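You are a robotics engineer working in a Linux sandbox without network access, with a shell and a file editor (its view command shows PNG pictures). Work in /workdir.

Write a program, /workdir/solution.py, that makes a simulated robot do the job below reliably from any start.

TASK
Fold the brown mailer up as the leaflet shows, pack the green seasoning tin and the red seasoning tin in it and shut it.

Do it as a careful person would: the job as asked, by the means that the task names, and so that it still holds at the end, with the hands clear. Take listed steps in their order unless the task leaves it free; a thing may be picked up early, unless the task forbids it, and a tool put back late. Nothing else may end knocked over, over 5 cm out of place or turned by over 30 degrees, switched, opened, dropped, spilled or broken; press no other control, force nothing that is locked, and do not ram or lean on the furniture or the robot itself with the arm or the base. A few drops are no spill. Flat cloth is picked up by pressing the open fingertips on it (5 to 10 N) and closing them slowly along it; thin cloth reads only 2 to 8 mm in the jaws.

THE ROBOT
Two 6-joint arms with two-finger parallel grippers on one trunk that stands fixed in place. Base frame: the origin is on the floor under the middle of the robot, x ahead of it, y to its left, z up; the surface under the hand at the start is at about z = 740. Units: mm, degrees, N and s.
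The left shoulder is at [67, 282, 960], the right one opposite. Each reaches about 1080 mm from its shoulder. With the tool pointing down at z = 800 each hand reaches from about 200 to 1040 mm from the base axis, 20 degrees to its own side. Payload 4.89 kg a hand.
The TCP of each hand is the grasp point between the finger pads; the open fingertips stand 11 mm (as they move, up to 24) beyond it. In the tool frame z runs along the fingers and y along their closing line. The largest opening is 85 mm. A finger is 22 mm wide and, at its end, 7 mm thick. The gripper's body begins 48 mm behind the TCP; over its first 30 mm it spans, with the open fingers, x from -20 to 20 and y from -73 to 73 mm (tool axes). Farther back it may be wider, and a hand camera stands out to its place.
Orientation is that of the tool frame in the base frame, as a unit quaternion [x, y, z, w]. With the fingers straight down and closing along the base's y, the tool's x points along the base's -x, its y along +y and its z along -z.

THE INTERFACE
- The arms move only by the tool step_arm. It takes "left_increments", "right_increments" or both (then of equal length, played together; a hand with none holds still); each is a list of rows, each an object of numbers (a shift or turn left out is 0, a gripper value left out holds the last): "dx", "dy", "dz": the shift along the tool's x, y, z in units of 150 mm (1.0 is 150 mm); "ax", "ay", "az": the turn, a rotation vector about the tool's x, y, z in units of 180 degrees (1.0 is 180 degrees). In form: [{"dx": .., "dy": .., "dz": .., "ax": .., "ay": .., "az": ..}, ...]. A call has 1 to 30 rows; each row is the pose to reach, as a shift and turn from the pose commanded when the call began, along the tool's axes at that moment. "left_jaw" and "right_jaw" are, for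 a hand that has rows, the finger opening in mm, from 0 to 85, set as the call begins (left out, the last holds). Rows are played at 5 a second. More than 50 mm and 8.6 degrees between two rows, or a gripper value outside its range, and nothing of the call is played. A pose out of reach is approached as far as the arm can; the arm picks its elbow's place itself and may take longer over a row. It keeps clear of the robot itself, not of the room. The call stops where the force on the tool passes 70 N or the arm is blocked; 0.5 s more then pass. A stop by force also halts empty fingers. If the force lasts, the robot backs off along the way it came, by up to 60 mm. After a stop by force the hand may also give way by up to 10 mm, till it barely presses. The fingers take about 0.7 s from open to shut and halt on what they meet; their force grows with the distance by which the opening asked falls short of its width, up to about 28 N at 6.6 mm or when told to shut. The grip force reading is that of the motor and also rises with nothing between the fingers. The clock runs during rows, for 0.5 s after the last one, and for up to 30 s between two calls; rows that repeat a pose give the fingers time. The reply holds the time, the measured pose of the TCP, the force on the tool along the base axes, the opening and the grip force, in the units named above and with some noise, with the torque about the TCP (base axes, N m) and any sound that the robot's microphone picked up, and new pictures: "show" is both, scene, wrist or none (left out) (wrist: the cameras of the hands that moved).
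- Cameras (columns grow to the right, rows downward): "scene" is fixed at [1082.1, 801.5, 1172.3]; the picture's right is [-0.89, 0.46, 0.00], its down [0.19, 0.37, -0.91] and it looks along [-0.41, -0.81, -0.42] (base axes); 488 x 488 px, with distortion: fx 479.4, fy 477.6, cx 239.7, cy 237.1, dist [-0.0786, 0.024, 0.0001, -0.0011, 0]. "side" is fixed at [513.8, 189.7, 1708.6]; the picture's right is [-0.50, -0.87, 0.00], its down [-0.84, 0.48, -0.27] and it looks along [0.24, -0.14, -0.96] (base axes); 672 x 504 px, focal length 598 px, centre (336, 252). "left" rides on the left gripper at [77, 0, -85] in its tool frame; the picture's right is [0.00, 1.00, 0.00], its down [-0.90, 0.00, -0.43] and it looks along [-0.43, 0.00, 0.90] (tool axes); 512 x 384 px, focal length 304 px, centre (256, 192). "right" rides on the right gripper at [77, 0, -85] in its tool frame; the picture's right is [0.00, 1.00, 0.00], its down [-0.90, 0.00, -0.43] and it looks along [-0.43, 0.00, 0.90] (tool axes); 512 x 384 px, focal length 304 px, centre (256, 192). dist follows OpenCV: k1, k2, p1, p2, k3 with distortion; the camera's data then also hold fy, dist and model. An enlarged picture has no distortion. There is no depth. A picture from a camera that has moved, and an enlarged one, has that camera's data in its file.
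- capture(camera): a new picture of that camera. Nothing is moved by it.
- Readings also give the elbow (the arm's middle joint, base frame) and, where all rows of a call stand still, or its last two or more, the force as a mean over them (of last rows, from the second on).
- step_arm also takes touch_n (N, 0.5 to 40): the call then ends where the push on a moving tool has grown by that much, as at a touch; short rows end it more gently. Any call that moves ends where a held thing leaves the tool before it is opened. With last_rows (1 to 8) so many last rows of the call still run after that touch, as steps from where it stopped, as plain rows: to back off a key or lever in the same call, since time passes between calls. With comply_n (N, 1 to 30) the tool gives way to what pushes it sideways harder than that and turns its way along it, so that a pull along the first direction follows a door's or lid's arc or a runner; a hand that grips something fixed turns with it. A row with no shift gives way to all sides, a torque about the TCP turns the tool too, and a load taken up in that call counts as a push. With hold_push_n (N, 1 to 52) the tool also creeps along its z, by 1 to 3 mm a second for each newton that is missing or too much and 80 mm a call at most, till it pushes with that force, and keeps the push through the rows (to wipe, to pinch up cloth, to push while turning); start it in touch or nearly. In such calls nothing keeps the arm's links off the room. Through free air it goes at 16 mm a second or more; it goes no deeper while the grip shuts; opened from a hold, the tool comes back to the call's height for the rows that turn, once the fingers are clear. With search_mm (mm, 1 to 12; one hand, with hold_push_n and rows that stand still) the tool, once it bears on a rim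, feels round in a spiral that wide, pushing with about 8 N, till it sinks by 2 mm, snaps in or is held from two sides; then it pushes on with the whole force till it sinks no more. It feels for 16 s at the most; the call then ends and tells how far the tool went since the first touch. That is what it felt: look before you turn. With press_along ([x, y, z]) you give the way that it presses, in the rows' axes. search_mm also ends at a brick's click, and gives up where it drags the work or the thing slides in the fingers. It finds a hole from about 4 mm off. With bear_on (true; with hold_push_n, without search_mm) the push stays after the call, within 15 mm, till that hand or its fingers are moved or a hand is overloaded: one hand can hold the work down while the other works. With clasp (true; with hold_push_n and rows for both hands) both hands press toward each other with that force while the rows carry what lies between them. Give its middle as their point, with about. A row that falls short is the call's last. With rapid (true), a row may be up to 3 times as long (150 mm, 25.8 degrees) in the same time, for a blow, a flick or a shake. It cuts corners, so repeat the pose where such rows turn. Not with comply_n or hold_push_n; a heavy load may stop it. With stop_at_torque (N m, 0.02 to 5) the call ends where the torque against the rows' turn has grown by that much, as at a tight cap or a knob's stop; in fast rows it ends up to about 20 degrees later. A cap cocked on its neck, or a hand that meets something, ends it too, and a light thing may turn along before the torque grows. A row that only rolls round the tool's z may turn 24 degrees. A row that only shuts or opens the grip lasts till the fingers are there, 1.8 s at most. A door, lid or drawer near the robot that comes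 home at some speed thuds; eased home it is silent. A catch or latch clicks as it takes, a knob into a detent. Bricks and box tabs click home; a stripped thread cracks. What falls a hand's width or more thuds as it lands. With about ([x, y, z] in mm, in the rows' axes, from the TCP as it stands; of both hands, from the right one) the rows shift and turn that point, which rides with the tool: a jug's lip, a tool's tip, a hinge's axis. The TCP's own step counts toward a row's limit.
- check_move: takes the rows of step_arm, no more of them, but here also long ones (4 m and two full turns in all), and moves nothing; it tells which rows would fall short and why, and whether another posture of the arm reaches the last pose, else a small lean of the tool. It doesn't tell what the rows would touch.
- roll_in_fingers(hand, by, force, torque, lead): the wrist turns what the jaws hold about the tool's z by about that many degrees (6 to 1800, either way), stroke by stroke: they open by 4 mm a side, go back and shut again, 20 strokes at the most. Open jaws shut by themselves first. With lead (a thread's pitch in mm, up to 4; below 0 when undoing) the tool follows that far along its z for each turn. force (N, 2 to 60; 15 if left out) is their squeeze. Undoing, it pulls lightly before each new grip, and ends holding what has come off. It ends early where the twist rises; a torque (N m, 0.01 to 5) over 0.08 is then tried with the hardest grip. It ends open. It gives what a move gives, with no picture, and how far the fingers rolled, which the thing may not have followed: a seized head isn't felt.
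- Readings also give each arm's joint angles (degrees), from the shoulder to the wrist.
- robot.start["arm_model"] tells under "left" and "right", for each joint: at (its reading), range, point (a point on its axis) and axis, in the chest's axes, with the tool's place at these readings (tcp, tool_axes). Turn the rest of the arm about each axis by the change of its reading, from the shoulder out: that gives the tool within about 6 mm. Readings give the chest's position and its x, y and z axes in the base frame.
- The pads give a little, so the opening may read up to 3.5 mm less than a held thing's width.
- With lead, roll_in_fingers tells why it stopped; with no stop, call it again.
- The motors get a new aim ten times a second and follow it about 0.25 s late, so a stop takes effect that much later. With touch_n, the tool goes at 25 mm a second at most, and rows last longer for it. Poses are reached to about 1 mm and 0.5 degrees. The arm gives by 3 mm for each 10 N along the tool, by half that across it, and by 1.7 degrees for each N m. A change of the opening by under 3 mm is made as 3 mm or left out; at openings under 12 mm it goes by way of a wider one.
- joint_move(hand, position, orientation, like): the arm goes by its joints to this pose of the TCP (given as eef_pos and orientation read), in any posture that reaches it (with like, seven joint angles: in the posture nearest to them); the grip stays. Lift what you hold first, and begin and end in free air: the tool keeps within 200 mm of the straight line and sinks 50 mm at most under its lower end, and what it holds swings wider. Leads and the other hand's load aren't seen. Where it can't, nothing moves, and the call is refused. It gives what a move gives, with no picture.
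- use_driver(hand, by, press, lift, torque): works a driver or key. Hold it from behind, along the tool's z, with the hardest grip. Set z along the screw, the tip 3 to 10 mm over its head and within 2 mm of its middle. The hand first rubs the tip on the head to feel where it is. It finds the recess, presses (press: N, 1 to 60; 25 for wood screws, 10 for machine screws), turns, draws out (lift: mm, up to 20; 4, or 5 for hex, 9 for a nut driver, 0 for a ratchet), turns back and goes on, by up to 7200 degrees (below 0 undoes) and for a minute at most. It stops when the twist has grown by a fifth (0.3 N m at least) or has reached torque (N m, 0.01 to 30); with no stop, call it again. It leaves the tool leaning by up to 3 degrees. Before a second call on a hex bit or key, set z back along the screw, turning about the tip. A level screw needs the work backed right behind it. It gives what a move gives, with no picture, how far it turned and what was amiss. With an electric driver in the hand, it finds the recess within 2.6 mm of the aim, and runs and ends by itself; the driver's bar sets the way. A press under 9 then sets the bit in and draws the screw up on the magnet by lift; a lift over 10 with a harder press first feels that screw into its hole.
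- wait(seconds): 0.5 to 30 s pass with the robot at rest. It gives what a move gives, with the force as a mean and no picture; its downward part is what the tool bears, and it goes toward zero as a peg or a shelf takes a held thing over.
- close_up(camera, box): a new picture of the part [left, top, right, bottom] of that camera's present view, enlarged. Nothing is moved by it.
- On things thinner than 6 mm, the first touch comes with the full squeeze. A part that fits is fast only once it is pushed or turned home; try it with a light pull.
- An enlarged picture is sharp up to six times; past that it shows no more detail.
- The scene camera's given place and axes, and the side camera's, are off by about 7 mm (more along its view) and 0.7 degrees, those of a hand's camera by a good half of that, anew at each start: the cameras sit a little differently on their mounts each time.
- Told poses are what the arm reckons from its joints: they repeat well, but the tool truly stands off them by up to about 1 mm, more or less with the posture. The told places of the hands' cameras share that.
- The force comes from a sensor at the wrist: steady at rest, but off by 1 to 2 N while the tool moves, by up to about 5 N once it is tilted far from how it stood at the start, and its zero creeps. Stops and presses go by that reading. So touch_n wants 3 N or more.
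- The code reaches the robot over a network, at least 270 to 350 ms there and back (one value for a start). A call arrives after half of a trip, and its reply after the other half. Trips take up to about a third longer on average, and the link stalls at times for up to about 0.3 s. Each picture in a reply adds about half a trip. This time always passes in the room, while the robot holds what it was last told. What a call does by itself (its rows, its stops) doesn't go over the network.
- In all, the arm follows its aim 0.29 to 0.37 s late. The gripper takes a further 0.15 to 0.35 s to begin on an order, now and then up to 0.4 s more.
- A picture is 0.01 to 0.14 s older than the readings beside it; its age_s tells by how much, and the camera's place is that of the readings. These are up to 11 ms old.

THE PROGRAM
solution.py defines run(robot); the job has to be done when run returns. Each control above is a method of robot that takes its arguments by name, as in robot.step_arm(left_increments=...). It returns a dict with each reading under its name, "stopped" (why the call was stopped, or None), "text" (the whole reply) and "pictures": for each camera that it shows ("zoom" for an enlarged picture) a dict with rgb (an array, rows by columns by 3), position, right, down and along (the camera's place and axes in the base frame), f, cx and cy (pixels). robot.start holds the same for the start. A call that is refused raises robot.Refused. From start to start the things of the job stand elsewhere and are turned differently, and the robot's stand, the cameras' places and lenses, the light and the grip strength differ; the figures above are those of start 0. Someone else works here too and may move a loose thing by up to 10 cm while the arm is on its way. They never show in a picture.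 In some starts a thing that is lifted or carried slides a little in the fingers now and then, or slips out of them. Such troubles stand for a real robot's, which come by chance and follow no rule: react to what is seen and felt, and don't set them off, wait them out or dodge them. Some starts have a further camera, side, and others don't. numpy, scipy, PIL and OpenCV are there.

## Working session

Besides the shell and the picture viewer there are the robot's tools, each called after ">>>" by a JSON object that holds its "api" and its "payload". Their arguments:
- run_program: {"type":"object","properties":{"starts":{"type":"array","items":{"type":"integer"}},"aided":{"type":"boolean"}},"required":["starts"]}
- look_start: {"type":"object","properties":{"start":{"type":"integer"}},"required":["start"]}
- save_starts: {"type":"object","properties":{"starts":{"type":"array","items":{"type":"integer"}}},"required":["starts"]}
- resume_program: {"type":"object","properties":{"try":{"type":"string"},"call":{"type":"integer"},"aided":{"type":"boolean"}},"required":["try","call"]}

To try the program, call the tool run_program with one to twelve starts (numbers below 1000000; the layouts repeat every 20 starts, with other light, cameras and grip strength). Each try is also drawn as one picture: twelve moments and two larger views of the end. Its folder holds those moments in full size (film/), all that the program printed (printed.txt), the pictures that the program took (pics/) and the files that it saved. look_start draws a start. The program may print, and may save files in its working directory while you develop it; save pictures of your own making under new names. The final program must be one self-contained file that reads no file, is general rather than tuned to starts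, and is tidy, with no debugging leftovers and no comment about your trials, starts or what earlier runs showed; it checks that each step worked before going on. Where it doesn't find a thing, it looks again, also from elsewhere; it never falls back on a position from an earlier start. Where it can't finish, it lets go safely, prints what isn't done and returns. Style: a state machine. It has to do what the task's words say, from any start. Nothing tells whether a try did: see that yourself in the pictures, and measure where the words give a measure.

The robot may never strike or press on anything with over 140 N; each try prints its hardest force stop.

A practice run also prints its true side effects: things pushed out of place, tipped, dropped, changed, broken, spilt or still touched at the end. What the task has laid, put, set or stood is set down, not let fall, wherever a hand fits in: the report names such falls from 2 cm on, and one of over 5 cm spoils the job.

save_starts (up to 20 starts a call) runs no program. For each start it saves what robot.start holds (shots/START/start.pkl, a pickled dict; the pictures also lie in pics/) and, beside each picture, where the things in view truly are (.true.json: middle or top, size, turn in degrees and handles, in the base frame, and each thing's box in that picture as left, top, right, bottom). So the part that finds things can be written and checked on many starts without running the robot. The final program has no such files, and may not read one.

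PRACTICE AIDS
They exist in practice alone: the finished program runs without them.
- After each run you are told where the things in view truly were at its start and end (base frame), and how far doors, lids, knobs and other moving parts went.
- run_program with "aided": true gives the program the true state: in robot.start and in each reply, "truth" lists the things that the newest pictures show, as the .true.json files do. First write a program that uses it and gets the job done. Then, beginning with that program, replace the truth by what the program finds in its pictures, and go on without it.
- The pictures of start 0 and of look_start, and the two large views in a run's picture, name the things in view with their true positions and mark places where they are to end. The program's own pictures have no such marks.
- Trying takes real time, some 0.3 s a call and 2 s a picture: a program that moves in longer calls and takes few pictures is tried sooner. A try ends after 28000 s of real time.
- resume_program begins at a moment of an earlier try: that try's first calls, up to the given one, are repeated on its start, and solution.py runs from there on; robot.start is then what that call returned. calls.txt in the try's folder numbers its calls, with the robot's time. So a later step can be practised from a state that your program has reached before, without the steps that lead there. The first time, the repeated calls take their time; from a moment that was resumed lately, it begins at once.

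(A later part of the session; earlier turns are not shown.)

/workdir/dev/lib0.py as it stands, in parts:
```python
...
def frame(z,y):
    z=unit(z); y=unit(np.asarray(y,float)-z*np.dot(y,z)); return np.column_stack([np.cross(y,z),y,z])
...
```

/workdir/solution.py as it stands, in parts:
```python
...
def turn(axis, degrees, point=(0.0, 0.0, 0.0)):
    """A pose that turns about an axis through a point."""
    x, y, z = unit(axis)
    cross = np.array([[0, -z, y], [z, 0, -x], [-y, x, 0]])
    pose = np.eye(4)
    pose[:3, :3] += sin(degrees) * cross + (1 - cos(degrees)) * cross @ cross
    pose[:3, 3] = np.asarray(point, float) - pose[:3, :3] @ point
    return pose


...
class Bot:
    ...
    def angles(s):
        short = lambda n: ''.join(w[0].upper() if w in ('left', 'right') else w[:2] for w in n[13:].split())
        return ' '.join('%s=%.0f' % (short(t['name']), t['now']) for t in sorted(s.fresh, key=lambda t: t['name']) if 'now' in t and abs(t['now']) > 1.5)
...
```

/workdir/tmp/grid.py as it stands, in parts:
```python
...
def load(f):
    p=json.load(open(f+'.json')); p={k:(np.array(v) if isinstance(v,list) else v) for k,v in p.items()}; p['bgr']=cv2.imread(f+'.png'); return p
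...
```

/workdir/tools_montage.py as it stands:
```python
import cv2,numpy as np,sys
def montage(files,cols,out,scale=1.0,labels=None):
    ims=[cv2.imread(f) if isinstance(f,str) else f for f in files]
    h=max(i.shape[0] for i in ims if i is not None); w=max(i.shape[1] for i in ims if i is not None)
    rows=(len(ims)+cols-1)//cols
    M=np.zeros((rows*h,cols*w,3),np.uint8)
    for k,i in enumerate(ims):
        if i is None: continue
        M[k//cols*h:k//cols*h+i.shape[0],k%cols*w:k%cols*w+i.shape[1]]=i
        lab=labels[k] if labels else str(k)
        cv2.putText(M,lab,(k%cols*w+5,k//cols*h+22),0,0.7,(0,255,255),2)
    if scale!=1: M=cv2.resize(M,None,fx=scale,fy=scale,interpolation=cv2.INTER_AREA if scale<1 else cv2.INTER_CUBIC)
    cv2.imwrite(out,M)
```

```bash
mkdir -p /workdir/src && cd /workdir/src && cat > a_geom.py <<'E'
"""Fold a roll-end mailer from its flat blank, pack two tins in it and shut it.

Lengths are in mm, angles in degrees, forces in N, and poses are 4 x 4 matrices.
"""
import itertools

import cv2
import numpy as np
from scipy import ndimage
from scipy.spatial.transform import Rotation

X, Y, Z = np.eye(3)
HANDS = ("left", "right")
TABLE = 740.0


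class Trouble(Exception):
    """A step did not work out."""


# ---------------------------------------------------------------- geometry

def vec(*values):
    return np.array(values, float)


def unit(v):
    return np.asarray(v, float) / np.linalg.norm(v)


def sin(degrees):
    return np.sin(np.radians(degrees))


def cos(degrees):
    return np.cos(np.radians(degrees))


def wrap(degrees):
    return (degrees + 180.0) % 360.0 - 180.0


def other(hand):
    return "right" if hand == "left" else "left"


def shift(*offset):
    """A pose that only shifts."""
    pose = np.eye(4)
    pose[:3, 3] = offset if len(offset) == 3 else offset[0]
    return pose


def turn(axis, degrees, point=(0.0, 0.0, 0.0)):
    """A pose that turns about an axis through a point."""
    x, y, z = unit(axis)
    cross = np.array([[0, -z, y], [z, 0, -x], [-y, x, 0]])
    pose = np.eye(4)
    pose[:3, :3] += sin(degrees) * cross + (1 - cos(degrees)) * cross @ cross
    pose[:3, 3] = np.asarray(point, float) - pose[:3, :3] @ point
    return pose


def lying(spots, height=TABLE):
    """The pose, or poses, of a thing that lies at (x, y, yaw)."""
    spots = np.asarray(spots, float)
    poses = np.zeros(spots.shape[:-1] + (4, 4)) + shift(0, 0, height)
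    c, s = cos(spots[..., 2]), sin(spots[..., 2])
    poses[..., 0, 0], poses[..., 0, 1], poses[..., 1, 0], poses[..., 1, 1] = c, -s, s, c
    poses[..., :2, 3] = spots[..., :2]
    return poses


def spot_of(pose):
    return vec(pose[0, 3], pose[1, 3], np.degrees(np.arctan2(pose[1, 0], pose[0, 0])))


def gap(a, b):
    """The distance and the angle between two poses."""
    spin = np.clip((np.trace(a[:3, :3].T @ b[:3, :3]) - 1) / 2, -1, 1)
    return np.linalg.norm(a[:3, 3] - b[:3, 3]), np.degrees(np.arccos(spin))


def place(pose, points):
    """Points of a frame, seen from outside. With several poses, one set of points for each."""
    origin = pose[..., :3, 3] if pose.ndim == 2 else pose[..., None, :3, 3]
    return np.asarray(points, float) @ np.swapaxes(pose[..., :3, :3], -1, -2) + origin


def inverse(pose):
    return np.linalg.inv(pose)


def between(a, b, step, angle):
    """Poses that lead evenly from a to b (without a), at most step and angle apart."""
    spin = Rotation.from_matrix(a[:3, :3].T @ b[:3, :3]).as_rotvec()
    span = b[:3, 3] - a[:3, 3]
    count = int(np.ceil(max(np.linalg.norm(span) / step, np.degrees(np.linalg.norm(spin)) / angle, 0.5)))
    poses = []
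    for part in np.arange(1, count + 1) / count:
        pose = shift(a[:3, 3] + span * part)
        pose[:3, :3] = a[:3, :3] @ Rotation.from_rotvec(spin * part).as_matrix()
        poses.append(pose)
    return poses


def block(pose, low, high):
    """An obstacle: the box between two corners in a frame."""
    low, high = np.asarray(low, float), np.asarray(high, float)
    return inverse(pose @ shift((low + high) / 2)), abs(high - low) / 2


def distance(points, blocks):
    """How far each point is from the nearest block."""
    nearest = np.full(points.shape[:-1], 1e6, np.float32)
    flat = points.reshape(-1, 3).astype(np.float32)
    for back, half in blocks:
        over = np.abs(flat @ back[:3, :3].T.astype(np.float32) + back[:3, 3].astype(np.float32))
        over = np.maximum(over - half.astype(np.float32), 0)
        nearest = np.minimum(nearest, np.einsum("ij,ij->i", over, over).reshape(nearest.shape))
    return np.sqrt(nearest)


E
cat > b_arm.py <<'E'
# ---------------------------------------------------------------- arms and hands

TRUNK = block(np.eye(4), (-150, -560, 0), (150, 560, 920))


def tip_reach(opening):
    """How far the fingertips stand beyond the TCP at this opening."""
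    return 24.2 - 57.0 * (0.9949 - np.sqrt(1 - (opening / 114.0 - 0.101) ** 2))


def tool(point, along, camera, opening=0.0, x=0.0, y=0.0):
    """The TCP pose that puts the spot (x, y) of the fingertips' plane at a point.

    The fingers run in the direction `along`, and the hand's camera lies on the side of `camera`.
    """
    along = unit(along)
    closing = unit(np.cross(along, camera))
    pose = np.eye(4)
    pose[:3, :3] = np.column_stack([np.cross(closing, along), closing, along])
    pose[:3, 3] = np.asarray(point, float) - pose[:3, :3] @ vec(x, y, tip_reach(opening))
    return pose


def hand_balls(opening):
    """Balls (x, y, z, radius) that make up a hand, in its tool frame."""
    tip, half = tip_reach(opening), opening / 2
    pairs = [(0, half + 4, tip - 11, 12), (0, half + 7, tip - 30, 13), (0, half + 21, tip - 51, 15),
             (0, half / 2 + 6, tip - 60, 20), (0, 46 + opening / 7, -60, 18), (0, 16, -74, 28),
             (-40, 10, -99, 24), (80, 10, -96, 25)]
    singles = [(52, 0, -108, 16), (0, 0, -120, 45), (0, 0, -165, 45), (0, 0, -205, 45)]
    return np.array([(x, side * y, z, r) for x, y, z, r in pairs for side in (-1, 1)] + singles, float)


class Arm:
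    """Kinematics of one arm in its elbow-up posture."""

    LINK_BALLS = [(0, 0.0, 70), (0, 0.25, 55), (0, 0.5, 55), (0, 0.75, 55), (1, 0.0, 70), (2, 0.0, 62), (2, 0.25, 45),
                  (2, 0.5, 45), (2, 0.75, 45), (3, 0.0, 60), (4, 0.0, 60), (4, 1.0, 60)]

    def __init__(self, start, hand):
        model = start["arm_model"][hand]
        points = np.array(model["point"]) + start["chest position"]
        normal = vec(*model["axis"][1])
        self.side = 1.0 if hand == "left" else -1.0
        self.base = points[0]
        self.limits = np.delete(np.array(model["range"]), 2, axis=0)
        in_plane = points - np.outer((points - self.base) @ normal, normal)
        self.upper = np.linalg.norm(in_plane[3] - in_plane[1])
        self.fore = np.linalg.norm(in_plane[4] - in_plane[3])
        self.offset = (points[6] - self.base) @ normal
        tcp = vec(*model["tcp"]) + start["chest position"]
        along = np.cross(normal, model["axis"][5]) * self.side
        self.length = (tcp - points[5]) @ along
        self.wrist = (tcp - points[5]) @ vec(*model["axis"][5]) * self.side

    def solve(self, poses):
        """Joint angles (n x 6) for TCP poses, and the room left to the arm's limits (about mm)."""
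        poses = np.asarray(poses).reshape(-1, 4, 4)
        along, x_axis = poses[:, :3, 2], poses[:, :3, 0]
        centre = poses[:, :3, 3] - self.length * along - self.base
        radius = np.maximum(np.hypot(centre[:, 0], centre[:, 1]), abs(self.offset) + 1e-6)
        heading = np.arctan2(centre[:, 1], centre[:, 0]) - np.arcsin(self.offset / radius)
        out = np.stack([np.cos(heading), np.sin(heading), 0 * heading], 1)
        normal = np.cross(Z, out)
        link = np.cross(along, normal)
        link /= np.linalg.norm(link, axis=1, keepdims=True) + 1e-9
        wrist = centre - self.wrist * link
        r, h = (wrist * out).sum(1), wrist[:, 2]
        span = np.hypot(r, h)
        bend = np.arccos(np.clip((span ** 2 - self.upper ** 2 - self.fore ** 2) / (2 * self.upper * self.fore), -1, 1))
        lean = np.arctan2(r, h) - np.arctan2(self.fore * np.sin(bend), self.upper + self.fore * np.cos(bend))
        pitch = np.arctan2(link[:, 2], (link * out).sum(1))
        swing = np.arccos(np.clip(-self.side * (along * normal).sum(1), -1, 1))
        roll = self.side * np.arctan2((np.cross(link, x_axis) * along).sum(1), -(link * x_axis).sum(1))
        joints = np.degrees(np.stack([-self.side * heading, lean, bend, lean + bend + pitch, swing, roll], 1))
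        slack = np.minimum(joints - self.limits[:, 0], self.limits[:, 1] - joints)
        slack[:, 2] = self.limits[2, 1] - joints[:, 2]
        slack[:, 4] = 75.0 - abs(joints[:, 4] - 90.0)
        near = np.minimum(radius - 260.0, centre[:, 0] - 150.0)
        return joints, np.min([2.5 * slack.min(1), self.upper + self.fore - span, near], axis=0)

    def frames(self, joints):
        """TCP poses (n x 4 x 4) and the ends of the links (n x 6 x 3) for joint angles."""
        heading, lean, bend, pitch, swing, roll = np.asarray(joints).reshape(-1, 6).T[:, :, None]
        out = cos(heading) * X - self.side * sin(heading) * Y
        normal = np.cross(Z, out)
        elbow = self.upper * (sin(lean) * out + cos(lean) * Z)
        fore = elbow + self.fore * (sin(lean + bend) * out + cos(lean + bend) * Z)
        link = cos(pitch - lean - bend) * out + sin(pitch - lean - bend) * Z
        aside = self.offset * normal
        centre = fore + aside + self.wrist * link
        along = sin(swing) * np.cross(normal, link) - self.side * cos(swing) * normal
        x_axis = self.side * sin(roll) * np.cross(along, link) - cos(roll) * link
        poses = np.zeros((len(out), 4, 4)) + np.eye(4)
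        poses[:, :3] = np.stack([x_axis, np.cross(along, x_axis), along, self.base + centre + self.length * along], 2)
        return poses, np.stack([aside, elbow + aside, elbow, fore, fore + aside, centre], 1) + self.base

    def balls(self, joints, hand):
        """Centres (n x k x 3) and radii (k) of the balls of the hand and then of the arm."""
        poses, ends = self.frames(joints)
        links = np.stack([ends[:, k] * (1 - part) + ends[:, k + 1] * part for k, part, _ in self.LINK_BALLS], 1)
        return np.concatenate([place(poses, hand[:, :3]), links], 1), np.r_[hand[:, 3], [b[2] for b in self.LINK_BALLS]]


def apart(centres, radii, others, their_radii):
    """The clearance between two sets of balls, for each of the first set's n places."""
    squares = (centres ** 2).sum(-1)[..., None] + (others ** 2).sum(-1)[..., None, :]
    squares = squares - 2 * centres @ np.swapaxes(others, -1, -2)
    return (np.sqrt(np.maximum(squares, 0)) - radii[:, None] - their_radii).min((-1, -2))


class Rig:
    """The two hands: their moves, their readings and their cameras."""

    MARGIN = 28.0

    def __init__(self, robot):
        self.robot = robot
        self.readings = dict(robot.start)
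        self.arms = {hand: Arm(robot.start, hand) for hand in HANDS}
        self.aim = {hand: self.pose(hand) for hand in HANDS}
        self.load = {hand: np.zeros((0, 4)) for hand in HANDS}
        self.random = np.random.default_rng(0)

    def call(self, control, **arguments):
        try:
            reply = getattr(self.robot, control)(**arguments)
        except self.robot.Refused as refusal:
            raise Trouble(f"the robot refused a move ({refusal})")
        self.readings.update(reply)
        return reply

    def pose(self, hand):
        pose = shift(self.readings[hand + "_eef_pos"])
        pose[:3, :3] = Rotation.from_quat(self.readings[hand + "_orientation"]).as_matrix()
        return pose

    def force(self, hand):
        return vec(*self.readings[hand + "_contact_force"])

    def opening(self, hand):
        return float(np.clip(self.readings[hand + "_grip_width"], 0, 85))

    def joints(self, hand):
        return np.delete(self.readings[hand + "_joint angles"], 2)

    def balls(self, hand):
        """The balls of an arm as it stands."""
        centres, radii = self.arms[hand].balls(self.joints(hand), hand_balls(self.opening(hand)))
        return centres[0], radii

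    def wait(self, seconds):
        self.call("wait", seconds=seconds)

    def move(self, hand, poses, step=40.0, angle=8.0, jaw=None, **options):
        """Lead the TCP through poses. Returns why it stopped short, or None."""
        rows = []
        for pose in np.asarray(poses).reshape(-1, 4, 4):
            rows += between(rows[-1] if rows else self.aim[hand], pose, step, angle)
        if jaw is not None:
            options[hand + "_jaw"] = float(jaw)
        for _ in range(len(rows) // 30 + 6):
            part, increments = rows[:30], []
            for change in inverse(self.aim[hand]) @ np.array(part):
                amounts = np.r_[change[:3, 3] / 150, Rotation.from_matrix(change[:3, :3]).as_rotvec() / np.pi]
                increments.append(dict(zip(("dx", "dy", "dz", "ax", "ay", "az"), amounts.tolist())))
            reply = self.call("step_arm", **{hand + "_increments": increments}, **options)
            stop = reply["stopped"] or ("out of reach" if "out of reach" in reply["text"] else None)
            self.aim[hand] = self.pose(hand) if stop or "hold_push_n" in options else part[-1]
            if stop and "left the tool" in stop and not len(self.load[hand]):
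                rows = rows[int(np.argmin([sum(gap(self.aim[hand], row)) for row in part])):]
                rows = between(self.aim[hand], rows[0], step, angle) + rows[1:]
                continue
            rows = rows[30:]
            if stop or not rows:
                return stop
        return stop

    def go(self, hand, poses, **options):
        """A move that has to arrive."""
        stop = self.move(hand, poses, **options)
        if stop:
            raise Trouble(f"the {hand} hand was stopped: {stop}")

    def go_by(self, hand, offset, **options):
        self.go(hand, shift(offset) @ self.aim[hand], **options)

    def jaw(self, hand, opening, rows=5):
        self.move(hand, [self.aim[hand]] * rows, jaw=opening)

    def touch(self, hand, depth, force=3.5):
        """Feel downward. Tells whether something was met."""
        return self.move(hand, shift(-depth * Z) @ self.aim[hand], step=1.5, touch_n=force) is not None

    def push(self, hand, poses, force, direction, **options):
        """Lead the TCP through poses while it keeps pushing in a direction."""
        along = (self.aim[hand][:3, :3].T @ direction).tolist()
        return self.move(hand, poses, hold_push_n=force, press_along=along, **options)

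    def bear(self, hand, force):
        """Press down, and keep pressing while the other hand works."""
        for _ in range(3):
            self.push(hand, [self.aim[hand]] * 8, force, -Z, bear_on=True)
            if self.force(hand)[2] > 0.7 * force:
                return
        raise Trouble(f"the {hand} hand finds nothing to press on")

    def unload(self, hand, rise=6.0):
        """Take the push off, and find out where the freed hand is aimed."""
        for _ in range(4):
            self.move(hand, [shift(rise * Z) @ self.aim[hand]] * 2)
            if self.force(hand)[2] < 5:
                break
        self.aim[hand] = self.pose(hand)

    def clearance(self, hand, joints, opening, blocks):
        """How far the arm keeps from the table, the blocks and the other arm at these joint angles."""
        shape = np.vstack([hand_balls(opening), self.load[hand]])
        centres, radii = self.arms[hand].balls(joints, shape)
        free = np.minimum(distance(centres, blocks), centres[..., 2] - TABLE) - radii
        trunk = distance(centres[:, :len(shape)], [TRUNK]) - shape[:, 3]
        return np.min([free.min(1), trunk.min(1), apart(centres, radii, *self.balls(other(hand))) - 15], axis=0)

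    def route(self, hand, goal, opening, blocks):
        """The shortest of many ways by two stops that keeps clear, as four sets of joint angles."""
        arm, count = self.arms[hand], 400
        ends = np.array([self.aim[hand], goal])
        joints, room = arm.solve(ends)
        if room[1] < 0:
            raise Trouble(f"a pose is out of the {hand} arm's reach")
        amount = self.random.uniform(0, 1, (count, 1, 1)) ** 0.7
        amount[0] = 0
        stops = np.tile(ends, (count, 1, 1, 1))
        stops[..., :3, 3] += amount * (self.random.normal(0, 1, (count, 2, 3)) * (70, 70, 20)
                                       + self.random.uniform(0, 380, (count, 2, 1)) * Z
                                       - self.random.uniform(-30, 130, (count, 2, 1)) * ends[:, :3, 2])
        middle, room = arm.solve(stops)
        ways = np.concatenate([np.tile(joints[0], (count, 1, 1)), middle.reshape(-1, 2, 6),
                               np.tile(joints[1], (count, 1, 1))], 1)
        ways = ways[(room.reshape(-1, 2).min(1) > 5) | (amount.ravel() == 0)]
        ways = ways[np.argsort(np.linalg.norm(np.diff(ways, axis=1)[..., :3], axis=2).sum(1))]
        given = self.clearance(hand, joints, opening, blocks)
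        parts = np.linspace(0, 1, 15)[1:, None]
        best = (-np.inf, None)
        for batch in np.array_split(ways, max(1, len(ways) // 16)):
            dense = (batch[:, :-1, None] * (1 - parts) + batch[:, 1:, None] * parts).reshape(-1, 6)
            off = np.linalg.norm(arm.frames(dense)[0][:, None, :3, 3] - ends[:, :3, 3], axis=2)
            wanted = np.minimum(self.MARGIN, (given - 2 + 0.25 * off).min(1))
            spare = (self.clearance(hand, dense, opening, blocks) - wanted).reshape(len(batch), -1).min(1)
            if spare.max() >= 0:
                return batch[np.argmax(spare >= 0)]
            best = max(best, (spare.max(), batch[spare.argmax()]), key=lambda entry: entry[0])
        if best[0] < -20:
            raise Trouble(f"the {hand} hand finds no clear way")
        return best[1]

    def transfer(self, hand, goal, blocks, jaw=None, step=45.0):
        """Go to a pose through free air."""
        way = self.route(hand, goal, max(self.opening(hand), jaw or 0), blocks)
        poses = []
        for a, b in zip(way[:-1], way[1:]):
            count = int(np.ceil(max(abs(b - a)[:3].max() / 4, abs(b - a).max() / 6)))
            poses += list(self.arms[hand].frames(np.linspace(a, b, count + 1))[0][1:])
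        self.go(hand, poses[:-1] + [goal, goal], step=step, jaw=jaw)
        if gap(self.pose(hand), goal)[0] > 1.5:
            self.aim[hand] = self.pose(hand)
            self.go(hand, [goal, goal])


E
cat > ../dev/s1.py <<'E'
import pickle,time
def run(robot):
    rig=Rig(robot); out=[]; t=time.time()
    for h in HANDS: rig.go_by(h,Z*max(5,1120-rig.aim[h][2,3]))
    for h in HANDS:
        s=rig.arms[h].side; rig.transfer(h,tool((430,s*330,1150),-Z,-X,85),[])
    for h in HANDS:
        s=rig.arms[h].side
        for yaw in (0,70*s,-70*s):
            rig.transfer(h,tool((430,s*330,1150),-Z,-vec(cos(yaw),sin(yaw),0),85),[])
            r=rig.call('capture',camera=h)
            out.append(dict(hand=h,pic=r['pictures'][h],truth=r.get('truth'),balls=[rig.balls(k) for k in HANDS],pose=rig.pose(h)))
    pickle.dump(out,open('survey.pkl','wb')); print(round(time.time()-t))
E
cd /workdir && cat src/a_geom.py src/b_arm.py dev/s1.py > solution.py && cat > tmp/t.py <<'E'
import pickle,time
exec(open('/workdir/solution.py').read())
class R:
    class Refused(Exception): pass
    start=pickle.load(open('/workdir/shots/3/start.pkl','rb'))
rig=Rig(R())
for h in HANDS:
    q=rig.arms[h].solve(rig.aim[h])[0]; print(gap(rig.arms[h].frames(q)[0][0],rig.aim[h]))
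    P=tool((600,0,800),(0.3,0.4,-1),(0,1,0)); print(gap(rig.arms[h].frames(rig.arms[h].solve(P)[0])[0][0],P))
t=time.time(); print(rig.route('left',tool((430,330,1150),-Z,-X,85),85,[]).round(),time.time()-t)
E
python3 tmp/t.py
```

```text
(np.float64(9.992265811123748e-08), np.float64(0.0))
(np.float64(1.117165338423613e-07), np.float64(0.0))
(np.float64(9.998014504834099e-08), np.float64(0.0))
(np.float64(1.0291178704712875e-07), np.float64(0.0))
[[-89.   5. 105. 110.  90. -89.]
 [-89.   5. 105. 110.  90. -89.]
 [ -7. -18. 102.  84.  90.  -7.]
 [ -7. -18. 102.  84.  90.  -7.]] 0.02245330810546875
```

>>> {"api": "run_program", "payload": {"starts": [3], "aided": true}}

```text
start 3: the program ran to its end; ended at 39 s after 16 calls; force stops 0; side effects: none; picture: runs/055_start3/film.png
truly, at the start (base frame, mm): brown mailer middle [361.0, 694.0, 741.0], turned -97.0 degrees; seasoning tin middle [381.0, 298.0, 756.0], turned 31.0 degrees; brown mailer inside top [365.0, 693.0, 743.0], turned -97.0 degrees; seasoning tin middle [330.0, 384.0, 756.0], turned 31.0 degrees; brown mailer left front ear middle [291.0, 817.0, 741.0], turned to -0.0 degrees (shut 90.0, open 0.0); brown mailer left inner wall middle [384.0, 887.0, 741.0], turned to 0.0 degrees (shut 90.0, open 0.0); brown mailer left wall top middle [380.0, 853.0, 741.0], turned to 0.0 degrees (shut 90.0, open 0.0); brown mailer left outer wall middle [376.0, 818.0, 741.0], turned to -0.0 degrees (shut 90.0, open 0.0); brown mailer front wall middle [276.0, 704.0, 741.0], turned to 0.0 degrees (shut 90.0, open 0.0); brown mailer left back ear middle [458.0, 797.0, 741.0], turned to 0.0 degrees (shut 90.0, open 0.0); brown mailer right front ear middle [263.0, 591.0, 741.0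], turned to -0.0 degrees (shut 90.0, open 0.0); brown mailer back wall middle [446.0, 684.0, 741.0], turned to -0.0 degrees (shut 90.0, open 0.0); prep board middle [356.0, 341.0, 743.0], turned 31.0 degrees
truly, at the end (base frame, mm): brown mailer middle [361.0, 694.0, 741.0], turned -97.0 degrees; seasoning tin middle [381.0, 298.0, 756.0], turned 31.0 degrees; brown mailer inside top [365.0, 693.0, 743.0], turned -97.0 degrees; seasoning tin middle [330.0, 384.0, 756.0], turned 31.0 degrees; prep board middle [356.0, 341.0, 743.0], turned 31.0 degrees
truly, parts that move: brown mailer left front ear turns from 90 (shut) to 0 (open) degrees: -0 at the start, -0 to -0 on the way, -0 at the end; brown mailer left inner wall turns from 90 (shut) to 0 (open) degrees: 0 at the start, 0 to 0 on the way, 0 at the end; brown mailer left wall top turns from 90 (shut) to 0 (open) degrees: 0 at the start, 0 to 0 on the way, 0 at the end; brown mailer left outer wall turns from 90 (shut) to 0 (open) degrees: -0 at the start, -0 to -0 on the way, -0 at the end; brown mailer front wall turns from 90 (shut) to 0 (open) degrees: 0 at the start, 0 to 0 on the way, 0 at the end; brown mailer left back ear turns from 90 (shut) to 0 (open) degrees: 0 at the start, 0 to 0 on the way, 0 at the end; brown mailer right front ear turns from 90 (shut) to 0 (open) degrees: -0 at the start, -0 to -0 on the way, -0 at the end; brown mailer back wall turns from 90 (shut) to 0 (open) degrees: -0 at the start, -0 to -0 on the way, -0 at the end
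28
```

```bash
cd /workdir
ls runs/055_start3 runs/055_start3/pics | head -30; python3 v.py 055 .png 3 1 2>/dev/null || cat v.py
```

```text
runs/055_start3:
calls.txt
film
film.png
pics
printed.txt
solution.py
survey.pkl

runs/055_start3/pics:
000_left.json
000_left.png
000_right.json
000_right.png
000_scene.json
000_scene.png
000_side.json
000_side.png
008_left.json
008_left.png
010_left.json
010_left.png
013_left.json
013_left.png
015_right.json
015_right.png
018_right.json
018_right.png
021_right.json
021_right.png
import sys,glob,os
from tools_montage import montage
run=sorted(glob.glob('runs/*'))[-1] if len(sys.argv)<2 or sys.argv[1]=='-' else sorted(glob.glob('runs/'+sys.argv[1]+'*'))[-1]
pat=sys.argv[2] if len(sys.argv)>2 else 'zoom'
cols=int(sys.argv[3]) if len(sys.argv)>3 else 4
sc=float(sys.argv[4]) if len(sys.argv)>4 else 0.7
f=sorted(glob.glob(run+'/pics/*'+pat+'*.png')+glob.glob(run+'/*'+pat+'*.png'))
if len(sys.argv)>5: f=eval('f['+sys.argv[5]+']')
if os.path.exists('tmp/m.png'): os.remove('tmp/m.png')
montage(f,min(cols,len(f)),'tmp/m.png',sc,[os.path.basename(x)[:-4] for x in f]); print(run,len(f))
```

View /workdir/tmp/m.png

```text
The path /workdir/tmp/m.png does not exist. Please provide a valid path.
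```

```bash
cd /workdir && python3 v.py 055 t 3 1 2:
```

```text
runs/055_start3 6
```

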